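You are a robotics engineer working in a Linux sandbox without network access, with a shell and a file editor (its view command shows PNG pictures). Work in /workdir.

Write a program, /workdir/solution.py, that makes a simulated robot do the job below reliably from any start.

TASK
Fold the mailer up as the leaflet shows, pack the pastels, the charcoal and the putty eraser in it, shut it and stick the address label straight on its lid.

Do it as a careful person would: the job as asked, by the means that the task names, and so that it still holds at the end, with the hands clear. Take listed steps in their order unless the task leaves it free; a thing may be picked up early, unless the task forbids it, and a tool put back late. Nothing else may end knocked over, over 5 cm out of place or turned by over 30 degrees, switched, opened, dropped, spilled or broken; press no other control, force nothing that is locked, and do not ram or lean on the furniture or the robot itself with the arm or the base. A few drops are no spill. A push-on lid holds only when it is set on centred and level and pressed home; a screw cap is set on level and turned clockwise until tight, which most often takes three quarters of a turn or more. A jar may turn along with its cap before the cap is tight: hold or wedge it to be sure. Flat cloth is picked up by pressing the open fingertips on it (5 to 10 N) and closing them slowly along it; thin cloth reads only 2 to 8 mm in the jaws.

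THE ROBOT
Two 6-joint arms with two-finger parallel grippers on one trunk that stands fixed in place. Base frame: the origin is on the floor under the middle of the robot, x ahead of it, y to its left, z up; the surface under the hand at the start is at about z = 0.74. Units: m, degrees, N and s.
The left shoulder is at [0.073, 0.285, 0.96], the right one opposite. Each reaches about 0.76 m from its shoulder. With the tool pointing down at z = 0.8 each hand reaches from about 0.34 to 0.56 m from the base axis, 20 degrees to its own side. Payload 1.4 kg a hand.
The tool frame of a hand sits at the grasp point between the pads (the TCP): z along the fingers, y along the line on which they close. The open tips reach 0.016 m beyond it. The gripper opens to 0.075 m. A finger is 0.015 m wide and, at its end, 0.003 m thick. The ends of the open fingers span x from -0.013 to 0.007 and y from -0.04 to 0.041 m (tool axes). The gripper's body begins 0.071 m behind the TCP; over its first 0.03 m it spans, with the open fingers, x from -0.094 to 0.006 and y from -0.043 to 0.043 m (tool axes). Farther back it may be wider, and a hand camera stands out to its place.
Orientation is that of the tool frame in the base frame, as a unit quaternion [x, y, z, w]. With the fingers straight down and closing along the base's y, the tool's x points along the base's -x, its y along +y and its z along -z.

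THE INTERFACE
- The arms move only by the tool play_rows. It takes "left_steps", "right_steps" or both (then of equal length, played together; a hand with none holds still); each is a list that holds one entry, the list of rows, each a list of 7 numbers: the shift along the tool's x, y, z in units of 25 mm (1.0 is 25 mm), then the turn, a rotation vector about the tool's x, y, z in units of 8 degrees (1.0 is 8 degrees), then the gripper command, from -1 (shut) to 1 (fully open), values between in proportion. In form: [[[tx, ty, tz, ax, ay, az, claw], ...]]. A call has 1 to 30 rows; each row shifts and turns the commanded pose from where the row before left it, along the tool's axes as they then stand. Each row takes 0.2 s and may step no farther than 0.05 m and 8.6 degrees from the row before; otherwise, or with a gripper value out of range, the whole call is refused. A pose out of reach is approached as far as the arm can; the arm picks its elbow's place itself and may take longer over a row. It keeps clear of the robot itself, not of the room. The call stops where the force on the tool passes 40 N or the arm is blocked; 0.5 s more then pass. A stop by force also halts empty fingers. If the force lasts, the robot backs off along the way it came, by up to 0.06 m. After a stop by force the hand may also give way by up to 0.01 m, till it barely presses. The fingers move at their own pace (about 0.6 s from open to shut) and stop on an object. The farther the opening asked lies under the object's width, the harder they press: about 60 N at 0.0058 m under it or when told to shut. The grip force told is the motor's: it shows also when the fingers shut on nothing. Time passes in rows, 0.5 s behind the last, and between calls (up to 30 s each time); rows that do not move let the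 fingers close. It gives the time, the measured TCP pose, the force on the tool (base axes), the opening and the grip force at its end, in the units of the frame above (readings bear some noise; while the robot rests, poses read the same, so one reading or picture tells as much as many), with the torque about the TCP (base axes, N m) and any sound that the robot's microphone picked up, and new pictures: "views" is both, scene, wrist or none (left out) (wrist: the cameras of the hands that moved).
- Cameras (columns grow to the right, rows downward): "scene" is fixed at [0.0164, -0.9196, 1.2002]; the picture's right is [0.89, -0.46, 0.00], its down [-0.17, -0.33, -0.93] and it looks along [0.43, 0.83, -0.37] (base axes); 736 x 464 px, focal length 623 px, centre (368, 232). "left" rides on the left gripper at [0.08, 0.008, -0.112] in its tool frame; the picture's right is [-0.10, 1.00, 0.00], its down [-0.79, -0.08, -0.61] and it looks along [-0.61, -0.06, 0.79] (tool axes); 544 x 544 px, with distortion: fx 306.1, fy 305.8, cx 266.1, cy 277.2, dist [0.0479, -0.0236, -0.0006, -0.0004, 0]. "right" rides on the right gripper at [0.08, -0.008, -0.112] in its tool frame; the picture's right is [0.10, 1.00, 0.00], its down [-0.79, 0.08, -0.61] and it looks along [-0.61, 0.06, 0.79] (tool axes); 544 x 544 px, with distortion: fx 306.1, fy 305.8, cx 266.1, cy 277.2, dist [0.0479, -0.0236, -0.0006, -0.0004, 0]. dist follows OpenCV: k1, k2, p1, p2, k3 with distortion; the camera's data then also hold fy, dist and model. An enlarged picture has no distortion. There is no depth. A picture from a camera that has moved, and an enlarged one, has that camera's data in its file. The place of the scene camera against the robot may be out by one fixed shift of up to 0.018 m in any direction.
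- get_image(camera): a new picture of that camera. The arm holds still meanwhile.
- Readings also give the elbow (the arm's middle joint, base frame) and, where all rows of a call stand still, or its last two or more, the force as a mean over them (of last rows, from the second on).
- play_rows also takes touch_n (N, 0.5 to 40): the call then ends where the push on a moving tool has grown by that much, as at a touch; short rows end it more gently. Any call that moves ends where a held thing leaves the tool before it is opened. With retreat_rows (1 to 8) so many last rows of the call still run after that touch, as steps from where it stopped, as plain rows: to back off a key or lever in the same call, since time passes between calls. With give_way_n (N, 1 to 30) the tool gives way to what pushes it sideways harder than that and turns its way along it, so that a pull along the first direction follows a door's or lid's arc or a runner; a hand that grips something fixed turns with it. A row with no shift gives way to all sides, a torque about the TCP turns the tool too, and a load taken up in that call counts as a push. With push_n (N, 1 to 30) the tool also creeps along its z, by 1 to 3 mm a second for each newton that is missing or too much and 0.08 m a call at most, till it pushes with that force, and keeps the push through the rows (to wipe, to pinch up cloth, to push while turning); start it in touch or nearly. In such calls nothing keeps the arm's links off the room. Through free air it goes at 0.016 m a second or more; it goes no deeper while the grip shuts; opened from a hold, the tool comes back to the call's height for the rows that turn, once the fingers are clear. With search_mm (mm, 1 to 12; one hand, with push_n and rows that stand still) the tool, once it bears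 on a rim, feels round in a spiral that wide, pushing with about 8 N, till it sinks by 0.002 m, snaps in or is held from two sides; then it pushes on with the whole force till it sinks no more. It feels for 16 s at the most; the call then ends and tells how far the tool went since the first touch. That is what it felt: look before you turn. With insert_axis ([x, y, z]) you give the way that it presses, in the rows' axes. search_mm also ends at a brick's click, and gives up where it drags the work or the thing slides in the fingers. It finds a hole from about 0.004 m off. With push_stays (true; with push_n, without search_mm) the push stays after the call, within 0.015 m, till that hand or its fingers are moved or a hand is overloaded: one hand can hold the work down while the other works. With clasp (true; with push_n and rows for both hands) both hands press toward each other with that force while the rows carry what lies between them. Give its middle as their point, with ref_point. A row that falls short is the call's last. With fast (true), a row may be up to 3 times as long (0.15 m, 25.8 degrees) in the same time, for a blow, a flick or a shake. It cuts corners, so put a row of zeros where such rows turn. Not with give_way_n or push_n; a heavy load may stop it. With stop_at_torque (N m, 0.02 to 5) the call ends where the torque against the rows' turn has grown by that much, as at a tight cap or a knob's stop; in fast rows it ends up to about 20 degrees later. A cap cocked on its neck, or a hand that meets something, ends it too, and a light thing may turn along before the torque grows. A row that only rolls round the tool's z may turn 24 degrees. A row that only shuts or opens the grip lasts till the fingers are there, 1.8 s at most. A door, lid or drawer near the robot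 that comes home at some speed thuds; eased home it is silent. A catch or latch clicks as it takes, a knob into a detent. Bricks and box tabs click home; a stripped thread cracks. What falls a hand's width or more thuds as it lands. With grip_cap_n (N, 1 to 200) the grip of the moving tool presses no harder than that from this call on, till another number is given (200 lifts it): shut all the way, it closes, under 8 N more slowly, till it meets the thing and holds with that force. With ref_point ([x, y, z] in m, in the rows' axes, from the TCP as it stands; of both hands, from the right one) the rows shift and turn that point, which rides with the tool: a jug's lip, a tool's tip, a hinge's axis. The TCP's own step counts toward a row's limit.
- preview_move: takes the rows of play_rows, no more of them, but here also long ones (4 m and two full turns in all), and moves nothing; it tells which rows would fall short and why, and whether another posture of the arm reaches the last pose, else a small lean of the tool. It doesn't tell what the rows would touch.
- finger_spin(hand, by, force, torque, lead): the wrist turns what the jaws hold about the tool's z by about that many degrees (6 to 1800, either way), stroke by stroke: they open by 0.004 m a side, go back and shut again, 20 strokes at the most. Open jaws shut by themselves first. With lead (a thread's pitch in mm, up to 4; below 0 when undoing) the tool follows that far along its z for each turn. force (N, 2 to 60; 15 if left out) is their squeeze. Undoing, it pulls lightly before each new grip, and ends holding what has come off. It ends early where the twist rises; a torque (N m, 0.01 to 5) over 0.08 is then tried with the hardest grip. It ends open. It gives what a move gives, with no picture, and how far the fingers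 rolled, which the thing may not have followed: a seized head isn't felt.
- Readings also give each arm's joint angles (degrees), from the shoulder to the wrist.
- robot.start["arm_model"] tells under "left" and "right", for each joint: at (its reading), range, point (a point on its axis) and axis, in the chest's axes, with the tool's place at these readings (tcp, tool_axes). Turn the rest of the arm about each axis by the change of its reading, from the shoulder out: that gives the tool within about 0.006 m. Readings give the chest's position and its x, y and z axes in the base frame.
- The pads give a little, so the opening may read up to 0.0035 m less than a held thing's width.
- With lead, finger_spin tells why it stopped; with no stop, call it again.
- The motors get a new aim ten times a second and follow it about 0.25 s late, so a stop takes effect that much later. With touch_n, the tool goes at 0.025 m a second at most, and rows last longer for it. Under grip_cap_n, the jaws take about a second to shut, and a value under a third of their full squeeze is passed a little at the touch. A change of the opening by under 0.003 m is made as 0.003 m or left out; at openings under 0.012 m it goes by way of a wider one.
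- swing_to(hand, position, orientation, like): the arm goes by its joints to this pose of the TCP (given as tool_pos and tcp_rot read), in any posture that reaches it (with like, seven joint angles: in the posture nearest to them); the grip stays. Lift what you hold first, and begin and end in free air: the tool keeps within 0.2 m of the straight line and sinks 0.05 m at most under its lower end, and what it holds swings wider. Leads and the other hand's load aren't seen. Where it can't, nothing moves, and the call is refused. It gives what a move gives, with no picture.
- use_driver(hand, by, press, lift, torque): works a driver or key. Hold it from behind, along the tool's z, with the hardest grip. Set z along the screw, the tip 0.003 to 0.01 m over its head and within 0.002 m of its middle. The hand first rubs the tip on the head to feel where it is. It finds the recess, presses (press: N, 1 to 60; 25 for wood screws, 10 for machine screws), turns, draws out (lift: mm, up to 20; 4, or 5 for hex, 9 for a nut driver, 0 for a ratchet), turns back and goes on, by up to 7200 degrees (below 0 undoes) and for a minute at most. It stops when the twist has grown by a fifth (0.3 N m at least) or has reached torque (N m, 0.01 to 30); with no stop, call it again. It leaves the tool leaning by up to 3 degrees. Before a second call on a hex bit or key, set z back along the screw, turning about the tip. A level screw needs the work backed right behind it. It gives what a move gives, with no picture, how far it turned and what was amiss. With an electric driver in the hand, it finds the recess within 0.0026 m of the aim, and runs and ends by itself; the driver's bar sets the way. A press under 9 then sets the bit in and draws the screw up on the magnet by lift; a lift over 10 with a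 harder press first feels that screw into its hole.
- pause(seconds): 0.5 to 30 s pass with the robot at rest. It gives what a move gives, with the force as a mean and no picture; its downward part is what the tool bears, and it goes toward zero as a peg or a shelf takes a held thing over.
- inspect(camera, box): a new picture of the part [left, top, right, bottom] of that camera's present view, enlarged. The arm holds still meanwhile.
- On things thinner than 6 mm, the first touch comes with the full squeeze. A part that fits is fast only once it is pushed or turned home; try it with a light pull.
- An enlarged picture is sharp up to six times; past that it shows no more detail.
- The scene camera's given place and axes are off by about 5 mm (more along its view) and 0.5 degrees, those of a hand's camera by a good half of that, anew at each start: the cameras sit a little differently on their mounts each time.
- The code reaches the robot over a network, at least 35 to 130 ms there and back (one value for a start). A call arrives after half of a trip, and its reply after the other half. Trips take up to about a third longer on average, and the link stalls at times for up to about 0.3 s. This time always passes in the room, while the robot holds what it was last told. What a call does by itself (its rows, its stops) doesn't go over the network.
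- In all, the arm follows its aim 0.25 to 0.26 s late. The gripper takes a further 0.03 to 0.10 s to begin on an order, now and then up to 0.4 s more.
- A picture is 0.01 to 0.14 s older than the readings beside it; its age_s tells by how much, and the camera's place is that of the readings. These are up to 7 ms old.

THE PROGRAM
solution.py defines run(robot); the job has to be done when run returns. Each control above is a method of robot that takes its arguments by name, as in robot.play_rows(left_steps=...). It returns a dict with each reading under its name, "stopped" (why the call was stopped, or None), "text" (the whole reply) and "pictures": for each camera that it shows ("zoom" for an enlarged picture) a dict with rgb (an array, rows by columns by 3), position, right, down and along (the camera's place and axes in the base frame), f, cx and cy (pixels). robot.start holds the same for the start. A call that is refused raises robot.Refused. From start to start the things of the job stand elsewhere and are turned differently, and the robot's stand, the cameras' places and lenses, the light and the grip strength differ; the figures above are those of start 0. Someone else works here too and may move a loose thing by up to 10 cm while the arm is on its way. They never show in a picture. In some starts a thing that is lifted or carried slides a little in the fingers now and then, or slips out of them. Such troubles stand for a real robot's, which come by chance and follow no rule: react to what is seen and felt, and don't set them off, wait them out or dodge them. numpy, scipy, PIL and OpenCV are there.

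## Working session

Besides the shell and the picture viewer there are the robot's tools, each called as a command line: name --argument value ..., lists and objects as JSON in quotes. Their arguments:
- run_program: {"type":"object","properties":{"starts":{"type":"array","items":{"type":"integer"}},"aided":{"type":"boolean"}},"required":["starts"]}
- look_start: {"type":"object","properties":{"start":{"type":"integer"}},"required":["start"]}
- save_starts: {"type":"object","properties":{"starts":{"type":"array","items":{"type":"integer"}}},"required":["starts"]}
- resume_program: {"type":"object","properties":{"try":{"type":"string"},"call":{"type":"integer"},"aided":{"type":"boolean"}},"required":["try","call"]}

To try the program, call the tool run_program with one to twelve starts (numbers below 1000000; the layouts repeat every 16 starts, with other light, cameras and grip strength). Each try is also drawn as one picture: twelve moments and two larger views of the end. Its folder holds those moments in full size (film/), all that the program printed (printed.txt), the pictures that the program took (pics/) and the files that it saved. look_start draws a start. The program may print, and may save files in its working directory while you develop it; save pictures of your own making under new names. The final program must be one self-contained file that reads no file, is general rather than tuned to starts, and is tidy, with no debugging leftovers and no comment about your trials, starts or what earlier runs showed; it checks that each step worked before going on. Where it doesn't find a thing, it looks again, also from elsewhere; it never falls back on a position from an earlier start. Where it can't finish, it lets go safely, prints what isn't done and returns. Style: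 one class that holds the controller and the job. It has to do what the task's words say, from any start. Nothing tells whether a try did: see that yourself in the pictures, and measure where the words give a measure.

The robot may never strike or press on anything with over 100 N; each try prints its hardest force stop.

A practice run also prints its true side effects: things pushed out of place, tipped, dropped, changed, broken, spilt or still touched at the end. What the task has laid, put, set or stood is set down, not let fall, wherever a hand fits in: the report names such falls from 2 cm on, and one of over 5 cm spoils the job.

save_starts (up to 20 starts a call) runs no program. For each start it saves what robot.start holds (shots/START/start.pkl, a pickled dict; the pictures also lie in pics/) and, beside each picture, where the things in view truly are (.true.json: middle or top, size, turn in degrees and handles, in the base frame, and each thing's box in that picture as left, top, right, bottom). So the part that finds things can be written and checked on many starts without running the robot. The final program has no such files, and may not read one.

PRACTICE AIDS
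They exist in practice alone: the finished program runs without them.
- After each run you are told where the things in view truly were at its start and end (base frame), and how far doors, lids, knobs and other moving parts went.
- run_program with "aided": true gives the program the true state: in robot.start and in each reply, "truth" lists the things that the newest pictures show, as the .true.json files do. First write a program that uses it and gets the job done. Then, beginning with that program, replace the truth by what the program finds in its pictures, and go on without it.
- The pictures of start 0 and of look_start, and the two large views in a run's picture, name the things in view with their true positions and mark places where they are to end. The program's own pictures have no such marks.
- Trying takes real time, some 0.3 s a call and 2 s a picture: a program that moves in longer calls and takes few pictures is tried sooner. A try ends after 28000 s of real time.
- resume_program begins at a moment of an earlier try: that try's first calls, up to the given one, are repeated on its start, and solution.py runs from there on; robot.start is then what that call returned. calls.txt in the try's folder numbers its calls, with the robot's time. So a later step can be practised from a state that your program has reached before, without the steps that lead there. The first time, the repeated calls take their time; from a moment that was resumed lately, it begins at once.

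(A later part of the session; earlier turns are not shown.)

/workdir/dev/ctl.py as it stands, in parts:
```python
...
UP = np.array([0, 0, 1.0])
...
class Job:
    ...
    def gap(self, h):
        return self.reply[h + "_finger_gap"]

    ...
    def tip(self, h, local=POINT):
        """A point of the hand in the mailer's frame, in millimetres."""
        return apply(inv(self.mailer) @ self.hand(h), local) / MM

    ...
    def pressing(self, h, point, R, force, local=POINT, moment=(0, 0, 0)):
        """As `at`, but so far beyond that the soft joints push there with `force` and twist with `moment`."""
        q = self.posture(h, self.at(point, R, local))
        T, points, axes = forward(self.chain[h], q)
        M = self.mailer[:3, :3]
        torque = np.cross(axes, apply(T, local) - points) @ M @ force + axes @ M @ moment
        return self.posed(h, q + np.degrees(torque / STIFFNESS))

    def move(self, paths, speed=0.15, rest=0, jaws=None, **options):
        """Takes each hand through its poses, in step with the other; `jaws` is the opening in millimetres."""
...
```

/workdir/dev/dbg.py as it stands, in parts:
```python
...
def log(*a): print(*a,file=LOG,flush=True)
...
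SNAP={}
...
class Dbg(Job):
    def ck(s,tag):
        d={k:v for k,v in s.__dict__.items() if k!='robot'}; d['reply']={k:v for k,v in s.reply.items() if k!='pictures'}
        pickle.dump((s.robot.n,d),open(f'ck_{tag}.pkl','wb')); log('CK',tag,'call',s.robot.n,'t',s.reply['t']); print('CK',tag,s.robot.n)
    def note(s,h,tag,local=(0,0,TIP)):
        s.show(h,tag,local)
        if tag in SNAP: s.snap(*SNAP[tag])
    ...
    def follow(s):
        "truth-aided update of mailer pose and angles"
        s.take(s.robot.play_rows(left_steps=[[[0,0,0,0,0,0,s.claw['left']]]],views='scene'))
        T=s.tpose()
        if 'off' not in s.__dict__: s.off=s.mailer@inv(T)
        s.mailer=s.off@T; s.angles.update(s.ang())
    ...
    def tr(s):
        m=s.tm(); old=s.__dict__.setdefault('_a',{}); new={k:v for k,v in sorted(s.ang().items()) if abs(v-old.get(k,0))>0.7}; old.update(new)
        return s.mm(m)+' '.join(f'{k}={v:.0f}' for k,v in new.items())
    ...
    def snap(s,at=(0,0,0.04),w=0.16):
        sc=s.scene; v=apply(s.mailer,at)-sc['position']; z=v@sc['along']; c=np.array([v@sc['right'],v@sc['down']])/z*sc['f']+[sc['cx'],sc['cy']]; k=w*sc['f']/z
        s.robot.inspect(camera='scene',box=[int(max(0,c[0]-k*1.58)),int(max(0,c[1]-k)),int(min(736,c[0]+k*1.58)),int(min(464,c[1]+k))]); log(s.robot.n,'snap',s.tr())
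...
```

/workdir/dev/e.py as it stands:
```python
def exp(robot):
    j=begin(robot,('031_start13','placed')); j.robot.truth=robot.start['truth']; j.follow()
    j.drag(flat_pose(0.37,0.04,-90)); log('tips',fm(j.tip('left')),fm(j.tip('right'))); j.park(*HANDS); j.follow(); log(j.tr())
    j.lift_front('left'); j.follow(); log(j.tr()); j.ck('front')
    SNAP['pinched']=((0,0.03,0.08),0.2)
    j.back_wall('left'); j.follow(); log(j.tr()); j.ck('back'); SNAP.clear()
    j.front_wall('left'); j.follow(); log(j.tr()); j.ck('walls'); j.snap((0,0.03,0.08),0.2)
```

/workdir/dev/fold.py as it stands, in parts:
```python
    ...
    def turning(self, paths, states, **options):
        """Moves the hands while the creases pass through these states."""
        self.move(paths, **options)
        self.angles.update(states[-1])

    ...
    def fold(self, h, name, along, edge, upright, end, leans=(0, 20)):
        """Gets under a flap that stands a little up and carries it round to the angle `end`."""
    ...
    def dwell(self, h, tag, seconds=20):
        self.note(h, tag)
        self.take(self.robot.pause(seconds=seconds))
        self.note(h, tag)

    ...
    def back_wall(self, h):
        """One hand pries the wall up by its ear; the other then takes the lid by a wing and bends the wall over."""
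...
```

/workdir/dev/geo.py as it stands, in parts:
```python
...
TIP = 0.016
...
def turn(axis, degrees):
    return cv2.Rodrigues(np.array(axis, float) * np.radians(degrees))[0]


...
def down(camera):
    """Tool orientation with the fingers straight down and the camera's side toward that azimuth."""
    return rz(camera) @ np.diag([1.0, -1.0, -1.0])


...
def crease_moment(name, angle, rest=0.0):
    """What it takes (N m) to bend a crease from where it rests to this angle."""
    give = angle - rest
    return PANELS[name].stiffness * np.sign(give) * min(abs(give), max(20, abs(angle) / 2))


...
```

```bash
cd /workdir && cat dev/ctl.py dev/fold.py
```

```text
# ---------------------------------------------------------------- the job

PARKED = np.array([-8, 4, 101, 73, 90, -8.0])
SURVEY = np.array([(0, 21, 103, 67, 51, -8), (27, -18, 144, -1, 81, 26), (72, 7, 120, 52, 134, -43),
                   (57, 53, 52, 76, 104, -74), (63, 38, 62, 78, 130, 66)], float)
POINT = np.array([0, 0, TIP])
UP = np.array([0, 0, 1.0])


class Unfinished(Exception):
    pass


class Job:
    def __init__(self, robot):
        self.robot = robot
        self.reply = robot.start
        chest = np.array(robot.start["chest position"])
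        self.chain = {h: make_chain(robot.start["arm_model"][h], chest) for h in HANDS}
        self.errors = {h: ERROR_MEAN.copy() for h in HANDS}
        self.mount = dict(MOUNTS)
        self.heading = {h: np.zeros(6) for h in HANDS}
        self.claw = {h: 1.0 for h in HANDS}
        self.command, self.aimed, self.goal = {}, {}, {}
        for h in HANDS:
            self.resync(h)
        self.mailer = None
        self.angles = {}

    # ------------------------------------------------------------ readings

    def joints(self, h):
        return np.array(self.reply[h + "_joint angles"])[JOINTS]

    def read_pose(self, h):
        return pose(self.reply[h + "_tool_pos"], Rotation.from_quat(self.reply[h + "_tcp_rot"]).as_matrix())

    def gap(self, h):
        return self.reply[h + "_finger_gap"]

    def force(self, h):
        return np.array(self.reply[h + "_wrist_force"])

    def hand(self, h):
        """Where the hand truly is."""
        q, chain = self.joints(h), self.chain[h]
        return self.read_pose(h) @ inv(forward(chain, q)[0]) @ self.posed(h, q - PLAY * self.heading[h])

    def posed(self, h, q):
        return true_forward(self.chain[h], self.errors[h], q)

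    def tip(self, h, local=POINT):
        """A point of the hand in the mailer's frame, in millimetres."""
        return apply(inv(self.mailer) @ self.hand(h), local) / MM

    def take(self, reply):
        before = {h: self.joints(h) for h in HANDS}
        self.reply = reply
        for h in HANDS:
            moved = self.joints(h) - before[h]
            self.heading[h] = np.clip(self.heading[h] + moved / 0.15 * (np.abs(moved) > 0.15), -1, 1)

    def resync(self, h):
        self.command[h], self.aimed[h], self.goal[h] = self.read_pose(h), self.joints(h), self.hand(h)

    # ------------------------------------------------------------ motion

    def at(self, point, R, local=POINT):
        """The hand's pose with its point `local` on `point` (mm) and turned by R, both in the mailer's frame."""
        return self.mailer @ hand_at(np.array(point, float) * MM, R, local)

    def posture(self, h, goal):
        q, margin = any_inverse(self.chain[h], self.errors[h], goal)
        if margin < 0.5:
            raise Unfinished(f"the {h} hand can't reach {np.round(goal[:3, 3], 3)}: {np.round(q)}")
        return q

    def pressing(self, h, point, R, force, local=POINT, moment=(0, 0, 0)):
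        """As `at`, but so far beyond that the soft joints push there with `force` and twist with `moment`."""
        q = self.posture(h, self.at(point, R, local))
        T, points, axes = forward(self.chain[h], q)
        M = self.mailer[:3, :3]
        torque = np.cross(axes, apply(T, local) - points) @ M @ force + axes @ M @ moment
        return self.posed(h, q + np.degrees(torque / STIFFNESS))

    def move(self, paths, speed=0.15, rest=0, jaws=None, **options):
        """Takes each hand through its poses, in step with the other; `jaws` is the opening in millimetres."""
        paths = {h: [p] if isinstance(p, np.ndarray) else list(p) for h, p in paths.items()}
        legs = max(map(len, paths.values()))
        paths = {h: [self.goal[h]] + p + p[-1:] * (legs - len(p)) for h, p in paths.items()}
        goals = {h: [] for h in paths}
        for i in range(legs):
            steps = [untwist(inv(p[i]) @ p[i + 1]) for p in paths.values()]
            n = max(max(np.linalg.norm(s[:3]) / (0.2 * speed), np.degrees(np.linalg.norm(s[3:])) / 7.5) for s in steps)
            n = max(1, int(np.ceil(n - 1e-6)))
            for h, p in paths.items():
                goals[h] += [blend(p[i], p[i + 1], k / n) for k in range(1, n)] + [p[i + 1]]
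        plans = {h: self.plan(h, g + g[-1:] * rest) for h, g in goals.items()}
        rows = {}
        for h, (steps, self.command[h], self.aimed[h]) in plans.items():
            self.goal[h] = goals[h][-1]
            self.claw[h] = self.claw[h] if jaws is None else float(np.clip(jaws / 37.5 - 1, -1, 1))
            rows[h] = [[*(s[:3] / 0.025).tolist(), *(np.degrees(s[3:]) / 8).tolist(), self.claw[h]] for s in steps]
        for i in range(0, len(steps), 30):
            self.take(self.robot.play_rows(**{h + "_steps": [r[i:i + 30]] for h, r in rows.items()}, **options))
            if self.reply["stopped"] or "out of reach" in self.reply["text"]:
                for h in HANDS if "measured one" in self.reply["text"] else rows:
                    self.resync(h)
                return False
        return True

    def plan(self, h, goals):
        command, q, steps = self.command[h], self.aimed[h], []
        for goal in goals:
            q, margin = inverse(self.chain[h], self.errors[h], goal, q)
            if margin < 0.3:
                raise Unfinished(f"the {h} hand can't reach {np.round(goal[:3, 3], 3)}: {np.round(q)}")
            T = forward(self.chain[h], q)[0]
            steps.append(untwist(inv(command) @ T))
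            command = T
        return steps, command, q

    def glide(self, goals, **options):
        """Takes each hand by its joints to a pose or a posture."""
        ends = {h: g if g.ndim == 1 else self.posture(h, g) for h, g in goals.items()}
        n = max(int(np.abs(q - self.aimed[h]).max() / 4.5) + 1 for h, q in ends.items())
        return self.move({h: [self.posed(h, k) for k in np.linspace(self.aimed[h], q, n + 1)[1:]]
                          for h, q in ends.items()}, speed=0.24, **options)

    def jaws(self, h, opening, **options):
        self.move({h: self.goal[h]}, jaws=opening, **options)

    def rise(self, *hands, height=0.94):
        self.move({h: shifted(self.goal[h], (0, 0, max(0.0, height - self.goal[h][2, 3]))) for h in hands})

    def park(self, *hands):
        self.glide({h: PARKED for h in hands})

    def settle(self, h, goal, within=1.0 * MM, tries=3, local=POINT):
        """Shifts the command until the fingertips rest at `goal`."""
        for _ in range(tries):
            miss = apply(goal, local) - apply(self.hand(h), local)
            if np.linalg.norm(miss) < within:
                break
            self.move({h: shifted(self.goal[h], miss)}, rest=1)

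    # ------------------------------------------------------------ seeing

    def look(self, h):
        view = make_view(self.robot.get_image(camera=h)["pictures"][h])
        view.hand, view.gap, view.q = h, self.gap(h), self.joints(h) - PLAY * self.heading[h]
        view.slip = view.T @ inv(MOUNTS[h]) @ inv(forward(self.chain[h], self.joints(h))[0])
        view.T = view.slip @ self.posed(h, view.q) @ self.mount[h]
        hide(view, [apply(inv(self.mount[h]), hull) for hull in hand_hulls(view.gap)], 6)
        hide(view, [apply(inv(view.T) @ self.hand(OTHER[h]), hull) for hull in hand_hulls(self.gap(OTHER[h]))], 8)
        return view

    def survey(self):
        """Looks at the flat blank from many postures to learn where it and the hands truly are."""
        views = []
        self.rise(*HANDS)
        self.park(*HANDS)
        for h in HANDS:
            for i, q in enumerate(SURVEY):
                self.glide({h: q}, jaws=0 if i == 3 else 75, rest=2)
                view = self.look(h)
                view.blank, view.information, share = fit_blank(view, find_blank(view)[0])
                log(h, i, 'fit %.2f' % share)
                if share > 0.7:
                    views.append(view)
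            self.park(h)
        log('res', self.calibrate(views))

    def calibrate(self, views):
        """Fits the arms' errors and the blank's place to the pictures of the flat blank."""
        n = len(ERROR_MEAN)
        for h in HANDS:
            self.mount[h] = fit_mount(h, [v for v in views if v.hand == h])
        noise = np.diag(np.array([0.4 * MM] * 3 + [0.002] * 3) ** 2)
        roots = [np.linalg.inv(np.linalg.cholesky(9 * np.linalg.inv(v.information) + noise)) for v in views]

        def residual(x):
            parts = []
            for v, root in zip(views, roots):
                errors = x[:n] if v.hand == "left" else x[n:2 * n]
                camera = v.slip @ true_forward(self.chain[v.hand], errors, v.q) @ self.mount[v.hand]
                parts.append(root @ untwist(inv(camera) @ flat_pose(*x[-3:]) @ inv(v.blank)))
            return np.concatenate(parts)

        seen = views[-1].T @ views[-1].blank
        place = [seen[0, 3], seen[1, 3], yaw_of(seen)]
        x = prior = np.r_[ERROR_MEAN, ERROR_MEAN, place]
        spread = np.r_[ERROR_SPREAD, ERROR_SPREAD, 0.1, 0.1, 20]
        for scale in (200, 20, 4):
            x, _, r = solve(residual, x, prior, spread, scale, sigma=1, rounds=2)
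        self.errors, self.mailer = {"left": x[:n], "right": x[n:2 * n]}, flat_pose(*x[-3:])
        for h in HANDS:
            self.goal[h] = self.posed(h, self.aimed[h])
        log('prior', np.round(((x - prior) / spread)[:-3], 1))
        return np.abs(r).reshape(-1, 6).max(1)

    # ------------------------------------------------------------ ways to handle card

    def crease(self, name):
        """A crease's frame (mm) in the mailer's: x along it, y toward its flap when flat, z to the inner side."""
        panel = PANELS[name]
        frame = panel_poses(self.angles)[panel.parent] @ pose(
            panel.pivot, np.column_stack([panel.axis, np.cross(UP, panel.axis), UP]))
        return pose(frame[:3, 3] / MM, frame[:3, :3])

    def hover(self, h, point, R, height=110, **options):
        self.glide({h: self.at((point[0], point[1], height), R)}, **options)

    def hold(self, h, point, R, force=22, height=110):
        """Pins the mailer to the table with the shut fingertips."""
        self.hover(h, point, R, height, jaws=0)
        self.move({h: self.at((*point, 10), R)}, rest=1)
        self.move({h: [self.at((*point, 2), R), self.pressing(h, (*point, 3), R, (0, 0, -force))]}, speed=0.04)
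        self.pin = np.array([*point, 3.0])
        self.note(h, 'hold')

    def lift_off(self, *hands, height=110):
        """Takes the load off the hands, then lifts them straight up."""
        rests = {h: self.hand(h) for h in hands}
        self.move({h: [shifted(T, (0, 0, 5 * MM)), shifted(T, (0, 0, TABLE + height * MM - apply(T, POINT)[2]))]
                   for h, T in rests.items()})

    def toward_pin(self, point, force, most=0.6):
        """The force, with its level part turned toward the finger that holds the mailer so that this won't spin."""
        level, way = force * (1, 1, 0), unit((self.pin - point) * (1, 1, 0))
        side = np.cross(UP, level)
        return force + side * np.clip(way @ side / max(way @ level, 1e-6), -most, most)

    def drag(self, goal):
        """Slides the flat blank to `goal` under a fingertip of each hand."""
        spots = {h: np.array([SIDE[h] * 130, -20, 3.0]) for h in HANDS}
        R = {h: ry(SIDE[h] * 10) @ rx(5) @ down(-90) for h in HANDS}
        self.glide({h: self.at(spots[h] + (0, 0, 100), R[h]) for h in HANDS}, jaws=0)
        self.move({h: self.at(spots[h] + (0, 0, 7), R[h]) for h in HANDS}, rest=1)
        self.move({h: self.pressing(h, spots[h], R[h], (0, 0, -9)) for h in HANDS}, speed=0.04)
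        start, paths, touch = self.mailer, {h: [] for h in HANDS}, {h: self.tip(h) * MM for h in HANDS}
        for u in np.linspace(0, 1, 6):
            self.mailer = blend(start, goal, u)
            for h in HANDS:
                way = (apply(goal, spots[h] * MM) - apply(start, spots[h] * MM)) @ self.mailer[:3, :3]
                pull = 6 * way / max(np.linalg.norm(way), 10 * MM)
                paths[h].append(self.pressing(h, spots[h], R[h], pull + (0, 0, -9)))
        self.move(paths, speed=0.08, rest=1)
        for _ in range(5):
            miss = {h: (apply(goal, touch[h]) - apply(self.hand(h), POINT)) * (1, 1, 0) for h in HANDS}
            if max(map(np.linalg.norm, miss.values())) < 3 * MM:
                break
            self.move({h: shifted(self.goal[h], miss[h]) for h in HANDS}, speed=0.05)
        self.lift_off(*HANDS)

    def pry(self, h, name, along, edge, upright, rise, clear=3.5, squeeze=9, press=24):
        """Lifts a flat flap with one hand: a fingertip pins the card at the crease, the other squeezes the flap's
        cut edge, and the hand rolls about the first."""
        C, gap = self.crease(name), min(edge + 5, 74)
        axis, out = C[:3, 0], C[:3, 1]
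        side = np.sign(upright[:, 1] @ out)
        corner = -0.007 * np.sign(upright[2, 0]) * (abs(upright[2, 0]) > 0.1)
        outer, R = np.array([corner, side * gap / 2 * MM, TIP]), turn(axis, -3) @ upright
        foot = apply(C, (along, edge + clear, -1.5))
        self.glide({h: self.at(foot + 100 * UP, rx(15) @ R, outer)}, jaws=gap)
        over = self.at(foot + 7 * UP, R, outer)
        self.move({h: over}, rest=1)
        self.settle(h, over, local=outer)
        self.note(h, 'over', outer)
        middle = outer * (1, 0, 1)
        spot = apply(inv(self.mailer) @ self.goal[h], middle) / MM * (1, 1, 0) + 1.5 * UP
        self.move({h: [self.at(spot, R, middle), self.pressing(h, spot, R, -press * UP, middle)]}, speed=0.03)
        self.note(h, 'down', outer)
        self.move({h: self.goal[h]}, jaws=gap - 18, grip_cap_n=squeeze, rest=6)
        inner = np.array([corner, -side * self.gap(h) / 2, TIP])
        pin = self.tip(h, inner) * (1, 1, 0) + 3 * UP
        self.note(h, 'pinned', inner)
        angles = np.linspace(0, rise, 7)[1:]
        self.turning({h: [self.pressing(h, pin, turn(axis, angle) @ R, -press * UP, inner,
                                        crease_moment(name, angle) * axis) for angle in angles]},
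                     [{name: angle} for angle in angles], speed=0.06)
        self.note(h, 'pried', inner)

    def turning(self, paths, states, **options):
        """Moves the hands while the creases pass through these states."""
        self.move(paths, **options)
        self.angles.update(states[-1])

    def withdraw(self, h, opening, by=50):
        """Unloads the hand, opens it and draws it back along its fingers."""
        T = self.hand(h)
        self.move({h: T @ pose((0, 0, -2 * MM))}, jaws=opening, grip_cap_n=200, rest=2)
        self.move({h: T @ pose((0, 0, -by * MM))})

    def fold(self, h, name, along, edge, upright, end, leans=(0, 20)):
        """Gets under a flap that stands a little up and carries it round to the angle `end`."""
        C = self.crease(name)
        out, begin = C[:3, 1], self.angles[name]
        depth = min(15.0, edge * np.sin(np.radians(begin)) - 2)
        path, angles = [], np.linspace(begin, end, int((end - begin) / 9) + 2)
        for angle in angles:
            flap = C @ pose(R=rx(angle))
            R = turn(C[:3, 0], -np.interp(angle, (begin, 70), leans)) @ upright
            slant = np.radians(max(80 - angle, 0))
            point = apply(flap, (along, edge - depth * np.cos(slant), -3.5 - depth * np.sin(slant)))
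            force = flap[:3, :3] @ (0, -2, crease_moment(name, angle, begin) / ((edge - depth / 2) * MM))
            path.append(self.pressing(h, point, R, self.toward_pin(point, force)))
            if angle == begin:
                self.hover(h, point + 12 * out, R, jaws=0)
                self.move({h: [self.at(point + 13 * out + 15 * UP, R), self.at(point + 11 * out, R)]})
        self.turning({h: path}, [{name: angle} for angle in angles], speed=0.08)
        self.dwell(h, 'folded')
        back = [apply(C @ pose(R=rx(angle)), (along, reach, -3.5)) for angle, reach in
                ((end - 20, edge - depth + 3), (end - 45, edge), (end - 65, edge + 25))]
        self.turning({h: [self.at(point, R) for point in back]},
                     [{name: angle} for angle in (end - 20, end - 45, 0.6 * end)], speed=0.1)
        self.note(h, 'let go')

    def dwell(self, h, tag, seconds=20):
        self.note(h, tag)
        self.take(self.robot.pause(seconds=seconds))
        self.note(h, tag)

    def held(self, grip, **angles):
        """The hand's pose in the mailer's frame (mm) when it has `grip` and the creases stand at `angles`."""
        T = panel_poses({**self.angles, **angles})[grip.panel] @ grip.pose
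        return T[:3, 3] / MM, T[:3, :3]

    def pinch(self, h, grip, opening=45, offset=(0, 0, 0), **angles):
        """Comes down along a flap and takes it by its faces."""
        point, R = self.held(grip, **angles)
        self.glide({h: self.at(point + offset - 100 * R[:, 2], R)}, jaws=opening)
        self.move({h: self.at(point + offset, R)}, rest=1)
        self.note(h, 'astride')
        self.turning({h: [self.at(point, R)]}, [angles], jaws=0, speed=0.04, rest=3)
        self.note(h, 'pinched')

    def against(self, name, angle, spot, R, off=0.0):
        """Where the shut fingertips are when they lie against a flap's outer face at `spot` of the flat blank."""
        P = panel_poses({**self.angles, name: angle})[name]
        ribs = RIBS @ R.T @ P[:3, :3] + np.array([*spot, 0]) * MM
        over = inside(PANELS[name].shape, ribs[:, :2])
        return apply(P, (spot[0] * MM, spot[1] * MM, -ribs[over, 2].max() - off * MM)) / MM, P[:3, 2]

    def push_round(self, h, name, spot, turned, end, way_in):
        """Pushes a flap that stands in the air round its crease and holds it there till the fold has set."""
        rest, C = self.angles.get(name, 0), self.crease(name)
        radius = np.linalg.norm(np.cross(np.array([*spot, 1.5]) * MM - PANELS[name].pivot, PANELS[name].axis))
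        start = self.against(name, rest, spot, turned(rest), off=8)[0]
        self.glide({h: self.at(start + way_in, turned(rest))}, jaws=0)
        self.move({h: self.at(start, turned(rest))}, rest=1)
        self.note(h, 'behind')
        angles, path = np.linspace(rest, end, int((end - rest) / 10) + 2), []
        for angle in angles:
            point, normal = self.against(name, angle, spot, turned(angle))
            path.append(self.pressing(h, point, turned(angle), normal * crease_moment(name, angle, rest) / radius))
        self.turning({h: path}, [{name: angle} for angle in angles], speed=0.08)
        self.dwell(h, 'bent')
        angles = np.linspace(end, 0.6 * end - 15, 6)[1:]
        self.turning({h: [self.at(self.against(name, angle, spot, turned(angle))[0], turned(angle)) for angle in angles]},
                     [{name: max(angle, 0.6 * end)} for angle in angles])
        self.move({h: self.goal[h] @ pose((0, 0, -50 * MM))})
        self.note(h, 'let go')

    def clamp(self, h, press=18):
        """Holds the mailer by its front wall and presses it to the table."""
        s = SIDE[h]
        grip = grip_on("front", (s * 45, -105), (-s * 0.42, 0.91), (s, 0))
        self.pinch(h, grip, offset=self.held(grip)[0] - self.held(grip, front=89)[0], front=89)
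        self.move({h: self.pressing(h, *self.held(grip), -press * UP)}, speed=0.04)
        self.note(h, 'clamped')

    def leave(self, h, height=150):
        self.lift_off(h, height=height)
        self.park(h)

    # ------------------------------------------------------------ the steps

    def lift_front(self, h):
        s = SIDE[h]
        self.pry(h, "front", -s * 40, 70.3, ry(s * 25) @ down(90 - 90 * s), 41)
        self.dwell(h, 'held', 8)
        self.angles["front"] = 13
        self.withdraw(h, 75, by=25)
        self.glide({h: self.at((s * 60, -90, 130), down(90 - 90 * s))})
        self.park(h)

    def back_wall(self, h):
        """One hand pries the wall up by its ear; the other then takes the lid by a wing and bends the wall over."""
        g, s = OTHER[h], SIDE[h]
        self.pry(h, "back", s * 106, 68, down(90 - 90 * s), 62, clear=2.5, squeeze=12, press=26)
        grip = grip_on("lid", (-s * 92, 160), (s * 0.7, -0.7), (-s, 0))
        self.pinch(g, grip, 75, (0, 22, 0), back=60, lid=28)
        self.withdraw(h, 75, by=80)
        self.note(g, 'alone')
        self.mailer = self.mailer @ pose((0, -6 * MM, 0))
        self.hold(h, (-s * 60, -42), rx(30) @ ry(s * 15) @ down(90 - 90 * s), height=70)
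        states = [{"back": a, "lid": np.interp(a, (60, 95, 143), (28, 0, -56))} for a in np.linspace(60, 143, 10)]
        path = []
        for state in states:
            point, R = self.held(grip, **state)
            wall, lid = crease_moment("back", state["back"]), crease_moment("lid", state["lid"])
            arm, weight = rx(state["back"]) @ (0, 0.0711, 0), np.interp(state["back"], (70, 120), (3, 16))
            force = np.array([0, (-weight * arm[1] - wall + lid) / arm[2], -weight])
            moment = np.array([lid, 0, 0]) - np.cross(point * MM - arm - (point[0] * MM, 0.059, 0), force)
            path.append(self.pressing(g, point, R, force, moment=moment))
        for i in range(0, 10, 2):
            self.turning({g: path[i:i + 2]}, states[i:i + 2], speed=0.08)
            self.note(g, 'on way')
        self.dwell(g, 'bent')
        states = [{"back": a, "lid": np.interp(a, (90, 143), (-15, -56))} for a in np.linspace(143, 90, 5)[1:]]
        self.turning({g: [self.at(*self.held(grip, **state)) for state in states]}, states, speed=0.08)
        self.angles.update(back=86, lid=-28)
        self.withdraw(g, 75, by=90)
        self.note(g, 'let go')
        self.park(g)
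        self.leave(h, 110)

    def front_wall(self, h):
        g, s = OTHER[h], SIDE[h]
        self.hold(g, (-s * 42, 24), rx(5) @ ry(-s * 38) @ down(90 + 90 * s), height=110)
        self.fold(h, "front", -s * 32, 70.3, ry(s * 30) @ down(90 - 90 * s), 143)
        self.leave(h, 130)
        self.leave(g, 130)

    def ears(self, h):
        g, s, tag = OTHER[h], SIDE[h], h[0].upper()
        self.clamp(g)
        self.push_round(h, "bear" + tag, (s * 135, 88), lambda angle: rx(np.interp(angle, (20, 120), (0, 20)))
                        @ ry(s * np.interp(angle, (40, 120), (50, 35))) @ down(-90), 148, (s * 60, 0, 50))
        self.leave(h, 120)
        self.push_round(h, "fear" + tag, (s * 135, -92), lambda angle: rx(np.interp(angle, (0, 120), (10, 0)))
                        @ ry(s * 35) @ down(-90 + 35 * s), 148, (s * 40, 0, 60))
        self.leave(h, 120)
        self.withdraw(g, 30)
        self.park(g)
```

```bash
cd /workdir && cat dev/dbg.py dev/e.py dev/sim.py dev/dry.py dev/t1.py b.sh z.sh; ls runs | tail -5; cat runs/033_start13/log.txt | cut -c1-250 | tail -80
```

```text
import pickle, os, time, traceback, glob
np.set_printoptions(precision=3, suppress=True, linewidth=200)
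LOG=open('log.txt','w')
def log(*a): print(*a,file=LOG,flush=True)
SHORT={'front wall':'front','back wall':'back','lid':'lid','tuck flap':'tuck'}
for _s,_t in(('left','L'),('right','R')):
    for _a,_b in(('front ear','fear'),('back ear','bear'),('outer wall','outer'),('wall top','top'),('inner wall','inner'),('lid wing','wing')): SHORT[f'{_s} {_a}']=_b+_t
def fm(v,n=1): return ','.join(f'{x:.{n}f}' for x in v)
SNAP={}
class Counted:
    def __init__(s,robot,n=0): s.r=robot; s.n=n; s.start=robot.start; s.Refused=robot.Refused; s.truth=robot.start.get('truth',[])
    def __getattr__(s,k):
        def f(**kw):
            s.n+=1
            r=getattr(s.r,k)(**kw)
            if 'truth' in r: s.truth=r['truth']
            if k!='preview_move':
                ex=[l for l in r['text'].split('\n') if not l.startswith(('left_','right_','chest','t:','left joints','right joints','taken')) and 'times; it has' not in l and 'stops so far' not in l and l.strip()]
                if ex or r['stopped']: log('   #',s.n,k,r['stopped'] or '',' | '.join(ex)[:260])
            return r
        return f
class Dbg(Job):
    def ck(s,tag):
        d={k:v for k,v in s.__dict__.items() if k!='robot'}; d['reply']={k:v for k,v in s.reply.items() if k!='pictures'}
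        pickle.dump((s.robot.n,d),open(f'ck_{tag}.pkl','wb')); log('CK',tag,'call',s.robot.n,'t',s.reply['t']); print('CK',tag,s.robot.n)
    def note(s,h,tag,local=(0,0,TIP)):
        s.show(h,tag,local)
        if tag in SNAP: s.snap(*SNAP[tag])
    def tpose(s):
        m=s.tm(); return flat_pose(m['centre'][0],m['centre'][1],m['yaw'])
    def follow(s):
        "truth-aided update of mailer pose and angles"
        s.take(s.robot.play_rows(left_steps=[[[0,0,0,0,0,0,s.claw['left']]]],views='scene'))
        T=s.tpose()
        if 'off' not in s.__dict__: s.off=s.mailer@inv(T)
        s.mailer=s.off@T; s.angles.update(s.ang())
    def ang(s):
        return {SHORT[t['name'][7:]]:t['now'] for t in s.robot.truth if 'moves' in t and t['name'][7:] in SHORT}
    def tm(s):
        for t in s.robot.truth:
            if t['name']=='mailer': return t
    def mm(s,m):
        if not m: return ''
        t=f"M({m['centre'][0]},{m['centre'][1]},{m['centre'][2]},{m['yaw']},t{m['tilt']}) "
        if t==s.__dict__.get('_m'): return ''
        s._m=t; return t
    def tr(s):
        m=s.tm(); old=s.__dict__.setdefault('_a',{}); new={k:v for k,v in sorted(s.ang().items()) if abs(v-old.get(k,0))>0.7}; old.update(new)
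        return s.mm(m)+' '.join(f'{k}={v:.0f}' for k,v in new.items())
    def show(s,h,tag='',local=(0,0,TIP)):
        T=s.hand(h); M=inv(s.mailer); p=apply(M@T,local)*1000; g=apply(M@s.goal[h],local)*1000
        log(s.robot.n,tag,h[0],'p',fm(p),'d',fm(g-p,0),'F',fm(M[:3,:3]@s.force(h),0),'g%.0f'%(s.gap(h)*1000),s.tr())
    def snap(s,at=(0,0,0.04),w=0.16):
        sc=s.scene; v=apply(s.mailer,at)-sc['position']; z=v@sc['along']; c=np.array([v@sc['right'],v@sc['down']])/z*sc['f']+[sc['cx'],sc['cy']]; k=w*sc['f']/z
        s.robot.inspect(camera='scene',box=[int(max(0,c[0]-k*1.58)),int(max(0,c[1]-k)),int(min(736,c[0]+k*1.58)),int(min(464,c[1]+k))]); log(s.robot.n,'snap',s.tr())
def begin(robot,ck=None):
    if ck is None:
        j=Dbg(Counted(robot)); j.scene={k:v for k,v in robot.start['pictures']['scene'].items() if k!='rgb'}; return j
    n,d=pickle.load(open(glob.glob(f'/workdir/runs/{ck[0]}*/ck_{ck[1]}.pkl')[0],'rb')); j=Dbg.__new__(Dbg); j.__dict__.update(d); j.robot=Counted(robot,n); return j
def run(robot):
    try: exp(robot)
    except Exception: log(traceback.format_exc()); print(traceback.format_exc()[-400:])
def ori(az,tx=0,ty=0):
    "mailer-frame orientation: camera side toward azimuth az, then top leaned by tx toward +x, ty toward +y"
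    z=-unit([np.tan(np.radians(tx)),np.tan(np.radians(ty)),1]); ax=np.cross((0,0,-1),z); n=np.linalg.norm(ax)
    R=aim((0,0,-1),(np.cos(np.radians(az)),np.sin(np.radians(az)),0))
    return (turn(ax/n,np.degrees(np.arcsin(n))) if n>1e-9 else np.eye(3))@R
def wz(j,h,local=POINT,w=50):
    c=apply(inv(j.mount[h]),local); u,v=c[:2]/c[2]*306+(266,277)
    j.robot.inspect(camera=h,box=[int(max(0,u-w)),int(max(0,v-w)),int(min(544,u+w)),int(min(544,v+w))])
def cheat(j):
    m=j.tm(); j.mailer=flat_pose(m['centre'][0],m['centre'][1],m['yaw'])
def cs(t): return np.cos(np.radians(t)),np.sin(np.radians(t))
def refind(j,h):
    v=j.look(h); T,H,share=fit_blank(v,j.mailer); T=v.T@T; j.mailer=flat_pose(T[0,3],T[1,3],yaw_of(T)); log('refind %.2f'%share,fm(T[:3,3]*1000),'%.1f'%yaw_of(T),j.tr())
def exp(robot):
    j=begin(robot,('031_start13','placed')); j.robot.truth=robot.start['truth']; j.follow()
    j.drag(flat_pose(0.37,0.04,-90)); log('tips',fm(j.tip('left')),fm(j.tip('right'))); j.park(*HANDS); j.follow(); log(j.tr())
    j.lift_front('left'); j.follow(); log(j.tr()); j.ck('front')
    SNAP['pinched']=((0,0.03,0.08),0.2)
    j.back_wall('left'); j.follow(); log(j.tr()); j.ck('back'); SNAP.clear()
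    j.front_wall('left'); j.follow(); log(j.tr()); j.ck('walls'); j.snap((0,0.03,0.08),0.2)
"offline tools: clearance + drawing"
exec(open('/workdir/dev/geo.py').read())
import pickle,glob,json
from scipy.spatial import ConvexHull,cKDTree
np.set_printoptions(precision=3,suppress=True,linewidth=200)
_s=pickle.load(open('/workdir/shots/13/start.pkl','rb'))
CH={h:make_chain(_s['arm_model'][h],np.array(_s['chest position'])) for h in HANDS}
Q0={h:np.array(_s[h+'_joint angles'])[JOINTS] for h in HANDS}
ERR=ERROR_MEAN
def rx(a): return turn((1,0,0),a)
def ry(a): return turn((0,1,0),a)
def ori(az,tx=0,ty=0):
    z=-unit([np.tan(np.radians(tx)),np.tan(np.radians(ty)),1]); ax=np.cross((0,0,-1),z); n=np.linalg.norm(ax)
    R=aim((0,0,-1),(np.cos(np.radians(az)),np.sin(np.radians(az)),0))
    return (turn(ax/n,np.degrees(np.arcsin(n))) if n>1e-9 else np.eye(3))@R
def surf(h,step=0.004):
    H=ConvexHull(h); out=[]
    for t in H.simplices:
        a,b,c=h[t]; n=int(max(np.linalg.norm(a-b),np.linalg.norm(a-c),np.linalg.norm(b-c))/step)+1
        u,v=np.meshgrid(np.arange(n+1)/n,np.arange(n+1)/n); k=u+v<=1+1e-9
        out.append(a+u[k][:,None]*(b-a)+v[k][:,None]*(c-a))
    p=np.vstack(out); _,i=np.unique(np.round(p/step*1.5),axis=0,return_index=True); return p[i]
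def box(x,y,z): return np.array([(a,b,c) for a in x for b in y for c in z])*MM
def cyl(c,r,z): return np.array([(c+r*np.cos(a),r*np.sin(a),k) for a in np.arange(12)*np.pi/6 for k in z])*MM
FING=[np.array(h)*MM for h in([(7,0,16),(7,2,16),(-7.5,0,16),(-7.5,2,16),(7,6,-13),(-27,0,-13),(-20,5,-13),(7,0,-13)],
  [(7,6,-13),(7,0,-13),(-27,0,-13),(-20,5,-13),(7,16,-42),(7,0,-42),(-52,0,-42),(-48,12,-42)],
  [(7,16,-42),(7,0,-42),(-52,0,-42),(-48,12,-42),(7,26,-62),(7,27,-78),(7,0,-78),(-92,0,-62),(-92,0,-72),(-92,22,-72)])]
BODY=[box((-82,-5),(-43,43),(-71,-92)),cyl(-44,30,(-90,-195)),box((-20,80),(-7,7),(-121,-135)),box((72,104),(-20,20),(-107,-139))]
def hulls(gap): return [(h+(0,gap/2,0))*(1,s,1) for h in FING for s in(1,-1)]+BODY
_F=np.vstack([surf(h) for h in FING]); _B=np.vstack([surf(h,0.006) for h in BODY])
def cloud(gap): return np.vstack([(_F+(0,gap/2,0))*(1,s,1) for s in(1,-1)]+[_B])
def ik(h,T,q=None):
    if q is not None:
        r=inverse(CH[h],ERR,T,q)
        if r[1]>0: return r
    return any_inverse(CH[h],ERR,T)
def spheres(h,T,q):
    Tn,P,A=forward(CH[h],q); P=apply(T@inv(Tn),P); w=apply(T,(-0.044,0,-0.166))
    S=[(P[3]+u*(w-P[3]),0.047) for u in(0,0.5,1)]+[(P[2]+u*(P[3]-P[2]),0.038) for u in np.linspace(0,1,10)]
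    return np.array([s[0] for s in S]),np.array([s[1] for s in S])
def between(TL,gL,TR,gR,qL=None,qR=None):
    a,b=apply(TL,cloud(gL)[::2]),apply(TR,cloud(gR)[::2]); ta,tb=cKDTree(a),cKDTree(b); d=ta.query(b,distance_upper_bound=0.04)[0].min()
    if qL is not None:
        (ca,ra),(cb,rb)=spheres('left',TL,qL),spheres('right',TR,qR)
        d=min(d,(tb.query(ca)[0]-ra).min(),(ta.query(cb)[0]-rb).min(),(np.linalg.norm(ca[:,None]-cb,axis=2)-ra[:,None]-rb).min())
    return d
def to_panels(T,gap,angles,skip=(),q=None,h=None,M=None):
    "T in mailer frame; least distance to each panel (mid-plane distance minus half card)"
    pts=apply(T,cloud(gap)); rad=np.zeros(len(pts))
    if q is not None:
        c,r=spheres(h,M@T,q); pts=np.vstack([pts,apply(inv(M),c)]); rad=np.r_[rad,r]
    out={'table':(pts[:,2]-rad).min()}
    for n,P in panel_poses(angles).items():
        if n in skip: continue
        l=apply(inv(P),pts); dz=np.abs(l[:,2]-CARD/2); k=dz-rad<0.04
        if not k.any(): continue
        sh=PANELS[n].shape; xy=l[k,:2]; a,b=sh,np.roll(sh,-1,0); e=b-a
        t=np.clip(((xy[:,None]-a)*e).sum(2)/((e*e).sum(1)+1e-12),0,1); d=np.linalg.norm(xy[:,None]-a-t[...,None]*e,axis=2).min(1)
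        ins=inside(sh,xy); d0=d.copy(); d[ins]=0; out[n]=(np.hypot(d,dz[k])-rad[k]).min()-CARD/2
        if out[n]<0 and ins.any():
            z=l[k,2][ins]-CARD/2; cut=ins&(dz[k]<0.003)
            if cut.any(): out[n]=min(out[n],-min(min(z.max(),-z.min())+CARD/2,d0[cut].max()))
    return out
def platform(T,gap):
    p=apply(T,cloud(gap)); return np.hypot(np.maximum(p[:,0]-0.15,0),np.maximum(p[:,2]-0.825,0)).min()
def draw(items,angles,size=420,views=((0,90),(0,0),(90,0)),centre=(0,0.02,0.08),span=0.5):
    "items: (T in mailer frame,gap,colour). views: (azimuth, elevation) orthographic"
    ims=[]
    for az,el in views:
        R=rx(el-90)@rz(-az); im=np.full((size,size,3),255,'u1'); polys=[]
        f=lambda p:((apply(pose(R=R),np.asarray(p)-centre)[:,:2]*(1,-1)/span+0.5)*size).astype('i4')
        dep=lambda p:(R@np.mean(p,0))[2]
        for n,P in panel_poses(angles).items():
            p=apply(P,np.c_[PANELS[n].shape,np.full(len(PANELS[n].shape),CARD/2)]); polys.append((dep(p),f(p),(0,170,170)))
        for T,gap,col in items:
            for hh in hulls(gap): p=apply(T,hh); polys.append((dep(p),cv2.convexHull(f(p))[:,0],col))
        for _,p,col in sorted(polys,key=lambda a:a[0]):
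            o=im.copy(); cv2.fillPoly(o,[p],col); im=cv2.addWeighted(o,0.45,im,0.55,0); cv2.polylines(im,[p],True,tuple(c//2 for c in col),1,cv2.LINE_AA)
        ims.append(im)
    return np.hstack(ims)
def save(im,name='/workdir/v/m.png'): cv2.imwrite(name,im[...,::-1])
POSES=np.load('/workdir/dev/poses.npy')
"offline dry run: reach + clearances. usage: from dry import *"
exec(open('/workdir/dev/sim.py').read())
import sys
def log(*a): pass
exec(''.join(open('/workdir/dev/'+f).read() for f in ('ctl.py','fold.py')))
class Dry(Job):
    def __init__(s,x0,y0,yaw=-90):
        s.real={h:np.eye(4) for h in HANDS}; Job.__init__(s,SimpleNamespace(start=_s)); s.mailer=flat_pose(x0,y0,yaw); s.gaps={h:0.075 for h in HANDS}; s.real={}; s.rec=[]; s.loaded={}
        for h in HANDS: s.aimed[h]=PARKED.copy(); s.goal[h]=s.real[h]=s.posed(h,PARKED)
        s.reply=dict(s.reply,stopped=None,text='')
    def note(s,*a): pass
    def dwell(s,*a): pass
    def settle(s,*a,**k): pass
    def turning(s,paths,states,**o):
        for i,st in enumerate(states):
            s.angles.update(st); s.fine=False; s.move({h:p[i] for h,p in paths.items()},**o); s.fine=True
    def hand(s,h): return s.real[h]
    def gap(s,h): return s.gaps[h]
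    def pressing(s,h,point,R,force,local=POINT,moment=(0,0,0)):
        T=Job.pressing(s,h,point,R,force,local,moment); s.loaded[id(T)]=(T,s.at(point,R,local)); return T
    def move(s,paths,speed=0.15,rest=0,jaws=None,**o):
        paths={h:[p] if isinstance(p,np.ndarray) else list(p) for h,p in paths.items()}; n=max(map(len,paths.values()))
        f=sys._getframe(1); names=[]
        while f and f.f_code.co_name not in('<module>','trial'): names.append(f'{f.f_code.co_name}:{f.f_lineno}' if not names or names[-1].startswith(('glide','hover','turning')) else f.f_code.co_name); f=f.f_back
        tag='<'.join(k for k in names if not k.startswith(('glide','hover','turning','<')))
        for i in range(n):
            A=dict(s.real); G=dict(s.goal); B={}
            for h,p in paths.items():
                T=p[min(i,len(p)-1)]; B[h]=s.loaded[id(T)][1] if id(T) in s.loaded else s.real[h] if T is s.goal[h] else T; s.goal[h]=T
                if jaws is not None: s.gaps[h]=(max(jaws,3) if o.get('grip_cap_n',200)==200 else jaws+13)*MM
            m=max(1,int(max(max(np.linalg.norm(untwist(inv(A[h])@B[h])[:3])/0.03,np.linalg.norm(untwist(inv(A[h])@B[h])[3:])/0.2) for h in B)+0.5))
            m=m if getattr(s,'fine',True) else 1
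            for k in range(1,m+1):
                mg={}
                for h in B:
                    s.real[h]=blend(A[h],B[h],k/m); s.aimed[h],mg[h]=inverse(s.chain[h],s.errors[h],blend(G[h],s.goal[h],k/m),s.aimed[h])
                s.rec.append((tag,dict(s.real),dict(s.gaps),dict(s.aimed),mg,s.mailer,dict(s.angles)))
        return True
def report(j,lim=dict(margin=6,hands=20,body=25,card=3),skip={}):
    worst={}
    def put(k,tag,v,extra=''):
        if v<lim[k] and ((k,tag) not in worst or v<worst[k,tag][0]): worst[k,tag]=(v,extra)
    for tag,T,g,q,mg,M,ang in j.rec:
        for h in mg:
            put('margin',tag,mg[h],h[0]+str(np.round(q[h]).astype(int))); put('body',tag,1000*platform(T[h],g[h]),h[0])
            for n,d in to_panels(inv(M)@T[h],g[h],ang,q=q[h],h=h,M=M,skip=[n for n,P in panel_poses(ang).items() if P[2,2]>0.99 or any(k in tag and n.startswith(v) for k,v in skip.items())]).items():
                if n!='table': put('card',tag,1000*d,h[0]+' '+n)
        if np.linalg.norm(T['left'][:3,3]-T['right'][:3,3])<0.33: put('hands',tag,1000*between(T['left'],g['left'],T['right'],g['right'],q['left'],q['right']))
    for (k,tag),(v,e) in worst.items(): print(f'   {k} {v:.0f} {tag} {e}')
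def trial(fn,places,**kw):
    for p in places:
        j=Dry(*p); print(p)
        try: fn(j)
        except Unfinished as e:
            import traceback; print('   FAIL',e,[f'{f.name}:{f.lineno}' for f in traceback.extract_tb(e.__traceback__)[2:-2]])
        report(j,**kw)
    return j
exec(open('/workdir/dev/dry.py').read())
SK={'fold':('front',),'pry':('front','bear'),'clamp':('front',),'pinch':('wing','lid','tuck'),'back_wall':()}
for name,st,fn in(('lift_front',{},lambda j,h:j.lift_front(h)),('back',{'front':18},lambda j,h:j.back_wall(h)),('front',{'front':18,'back':86,'lid':-30},lambda j,h:j.front_wall(h)),('ears',{'front':86,'back':86,'lid':-30},lambda j,h:j.ears(h))):
  if len(sys.argv)>1 and name not in sys.argv: continue
  for h in HANDS:
    print('==',name,h)
    def f(j): j.angles.update(st); fn(j,h)
    trial(f,[(0.37,-0.04),(0.37,0.02),(0.37,0.13)],skip=SK,lim=dict(margin=5,hands=15,body=20,card=-2))
./mk.sh dev/geo.py dev/ctl.py dev/fold.py dev/dbg.py dev/e.py
#!/bin/bash
cd /workdir; D=$(./last.sh); echo $D; cat $D/log.txt; F=$(ls $D/pics/*zoom.png 2>/dev/null); [ -n "$F" ] && python3 dev/mont.py ${1:-2} ${2:-600} $F
029_start13
030_start13
031_start13
032_start13
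033_start13
tips -135.1,-17.0,106.9 132.3,-19.5,107.1
M(0.363,0.039,0.742,-92.0,t0) 
51 over l p -40.4,-133.1,6.6 d 1,2,-0 F 2,2,-2 g74 
52 down l p -46.7,-134.3,-4.1 d -13,-8,-6 F -2,-4,19 g74 
53 pinned l p -47.0,-61.3,-0.4 d -13,-11,-8 F -1,-4,17 g66 M(0.362,0.039,0.742,-92.0,t0) 
54 pried l p -47.3,-58.5,0.4 d -7,29,-24 F 2,1,27 g66 front=41
54 held l p -41.0,-83.3,22.6 d -8,26,-28 F 2,1,27 g66 
55 held l p -40.8,-83.1,22.8 d -8,26,-28 F 2,-0,26 g66 
M(0.364,0.04,0.742,-93.0,t0) 
CK front call 60 t 132.1
65 over l p -104.8,131.3,6.0 d 4,-1,-2 F -3,-6,1 g75 front=18
66 down l p -104.8,128.5,-4.0 d 15,0,-18 F -1,-2,24 g75 
67 pinned l p -104.3,62.0,-0.9 d 14,-3,-17 F 1,1,22 g66 M(0.365,0.04,0.742,-93.0,t0) 
68 pried l p -103.9,57.4,-4.7 d -4,-40,-42 F -2,4,17 g56 M(0.363,0.04,0.742,-93.0,t0) back=13 bearL=1 lid=-1
70 astride r p 89.1,116.2,94.7 d 3,1,-2 F 2,-5,1 g75 M(0.362,0.04,0.742,-93.0,t0) 
71 pinched r p 91.4,93.8,90.4 d 1,2,3 F -1,6,-1 g0 
72 snap 
74 alone r p 91.4,93.9,90.5 d 1,2,2 F -1,5,-2 g0 M(0.359,0.039,0.755,-91.0,t13) 
77 hold l p 51.6,-43.7,-0.0 d -9,-32,-24 F -4,-4,26 g0 M(0.357,0.039,0.741,-91.0,t0) 
78 on way r p 95.6,64.6,89.8 d 0,4,2 F 0,5,-1 g0 
79 on way r p 104.0,24.0,85.1 d -1,2,2 F -1,4,-1 g0 
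80 on way r p 109.7,-6.1,77.3 d 2,-1,0 F -2,4,-1 g0 
81 on way r p 119.0,-18.3,64.8 d -1,3,1 F -0,3,-1 g0 
82 on way r p 119.7,-25.6,53.0 d -2,-2,-1 F 1,0,3 g0 
82 bent r p 119.7,-25.6,53.0 d -2,-2,-1 F 1,0,3 g0 
83 bent r p 119.4,-25.1,52.5 d -1,-2,-1 F 0,1,2 g0 
86 let go r p 156.6,89.9,159.1 d -1,-5,3 F -0,0,-1 g75 
M(0.359,0.039,0.755,-91.0,t13) 
CK back call 90 t 208.2
93 hold r p 48.1,18.6,-2.8 d 31,-19,-22 F 4,-4,28 g0 M(0.358,0.04,0.741,-91.0,t0) 
96 folded l p -26.6,-9.2,44.1 d -7,-1,-6 F -2,-5,10 g0 M(0.36,0.041,0.741,-92.0,t0) fearL=-7 fearR=-7 front=140
97 folded l p -26.8,-8.7,43.5 d -6,-1,-5 F 1,-3,8 g0 fearL=-11 fearR=-11 front=140
98 let go l p -27.7,-77.9,95.9 d -4,-4,-2 F 2,3,-0 g0 fearL=-1 fearR=-1 front=84
M(0.363,0.041,0.756,-92.0,t14) 
CK walls call 103 t 262.0
104 snap 
```

```bash
cd /workdir && for r in 031 032; do echo == $r; grep -E "over l|down l|pinned l|pried l|astride|pinched|alone|on way|#" runs/${r}_start13/log.txt | cut -c1-170; done; cat mk.sh last.sh
```

```text
== 031
40 over l p -40.5,-132.8,6.6 d 0,-1,0 F 1,2,-1 g74 
41 down l p -51.2,-140.4,-3.8 d -9,-5,-6 F -1,-7,26 g74 
42 pinned l p -51.1,-67.3,0.0 d -10,-11,-8 F -1,-4,21 g60 
43 pried l p -51.4,-65.2,3.8 d -6,31,-27 F 1,4,30 g59 front=42
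53 over l p -105.6,130.8,6.0 d 3,-0,-2 F -2,-6,2 g75 front=11
54 down l p -105.2,129.4,-4.1 d 14,-0,-17 F -1,-6,24 g74 
55 pinned l p -103.8,62.6,-1.0 d 11,-3,-16 F -1,-1,24 g66 
56 pried l p -103.3,61.9,-1.3 d -5,-39,-48 F -1,7,18 g64 M(0.35,0.036,0.742,-95.0,t0) back=66
59 astride r p 117.1,91.5,147.7 d -5,2,-2 F 0,-0,3 g75 lid=-2 wingR=-2
60 pinched r p 114.2,72.5,148.6 d -2,3,-3 F 1,2,10 g2 M(0.347,0.038,0.742,-97.0,t0) bearL=1 lid=28
== 032
42 over l p -40.4,-134.0,6.9 d 2,2,-0 F 0,-0,-1 g74 
43 down l p -47.2,-136.5,-3.1 d -12,-7,-6 F -2,-6,23 g74 
44 pinned l p -47.3,-63.7,0.2 d -12,-12,-8 F 1,-1,15 g63 
45 pried l p -47.7,-61.7,2.0 d -6,31,-25 F 2,1,28 g63 front=41
54 over l p -106.6,129.0,6.4 d 1,1,-3 F -1,-6,1 g75 front=16
55 down l p -106.2,127.7,-3.9 d 12,1,-18 F 1,-2,25 g74 M(0.351,0.035,0.742,-94.0,t0) 
56 pinned l p -104.7,61.6,-1.3 d 10,-3,-16 F 0,1,24 g66 M(0.352,0.035,0.742,-94.0,t0) 
57 pried l p -105.4,61.4,-1.2 d -3,-39,-48 F 1,4,19 g64 M(0.35,0.036,0.742,-95.0,t0) back=66 bearL=2
59 astride r p 115.9,91.3,147.4 d -4,2,-2 F 1,-0,1 g75 lid=-2 wingR=-2
60 pinched r p 113.6,83.0,152.7 d -2,-8,-7 F 3,1,13 g2 lid=25 wingR=-3
   # 66 play_rows stopped in row 14 (right hand): the held thing left the tool; the commanded pose is now the measured one stopped in row 14 (right hand): the held thing 
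   # 81 play_rows  left hand out of reach, approached as far as the arm can: row 2 (row 2: the arm would meet the robot's body; short by 0.013 m and 0.0 degrees)
   # 82 play_rows  left hand out of reach, approached as far as the arm can: row 1 (row 1: the arm would meet the robot's body; short by 0.008 m and 0.0 degrees)
#!/bin/bash
cd /workdir; cat "$@" > solution.py; python3 -m py_compile solution.py && echo built
#!/bin/bash
ls -d /workdir/runs/* | tail -1
```

```bash
cd /workdir && python3 - <<'E'
s=open('dev/fold.py').read()
old=s[s.index("        self.move({h: self.goal[h]}, jaws=gap - 18"):s.index("    def turning")]
new='''        down_pose = self.goal[h]
        for rise in rises:
            begin = self.angles.get(name, 0)
            self.move({h: down_pose}, jaws=gap - 22, grip_cap_n=squeeze, rest=6)
            inner = np.array([corner, -side * self.gap(h) / 2, TIP])
            pin = self.tip(h, inner) * (1, 1, 0) + 3 * UP
            self.note(h, 'pinned', inner)
            angles = np.linspace(begin, rise, 7)[1:]
            self.turning({h: [self.pressing(h, pin, turn(axis, angle - begin) @ R, -press * UP, inner,
                                            crease_moment(name, angle, begin) * axis) for angle in angles]},
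                         [{name: angle} for angle in angles], speed=0.06)
            self.note(h, 'pried', inner)
            if rise != rises[-1]:
                self.dwell(h, 'held', 6)
                self.move({h: self.goal[h]}, jaws=75, rest=2)
                self.note(h, 'opened', inner)
                self.move({h: down_pose}, speed=0.06, rest=1)
                self.note(h, 'back', inner)
                self.angles[name] = 12

'''
s=s.replace(old,new).replace("upright, rise, clear","upright, rises, clear").replace("down(90 - 90 * s), 41)","down(90 - 90 * s), [41])").replace("down(90 - 90 * s), 62, clear=2.5, squeeze=12","down(90 - 90 * s), [36, 66], clear=2.5, squeeze=14")
open('dev/fold.py','w').write(s)
open('dev/e.py','w').write('''def exp(robot):
    j=begin(robot,('033_start13','front')); j.robot.truth=robot.start['truth']; j.follow()
    SNAP['pinched']=SNAP['bent']=((0,0.03,0.08),0.2)
    j.back_wall('left'); j.follow(); log(j.tr()); j.ck('back'); SNAP.clear(); j.snap((0,0.03,0.08),0.2)
''')
E
./b.sh
```

```text
built
```

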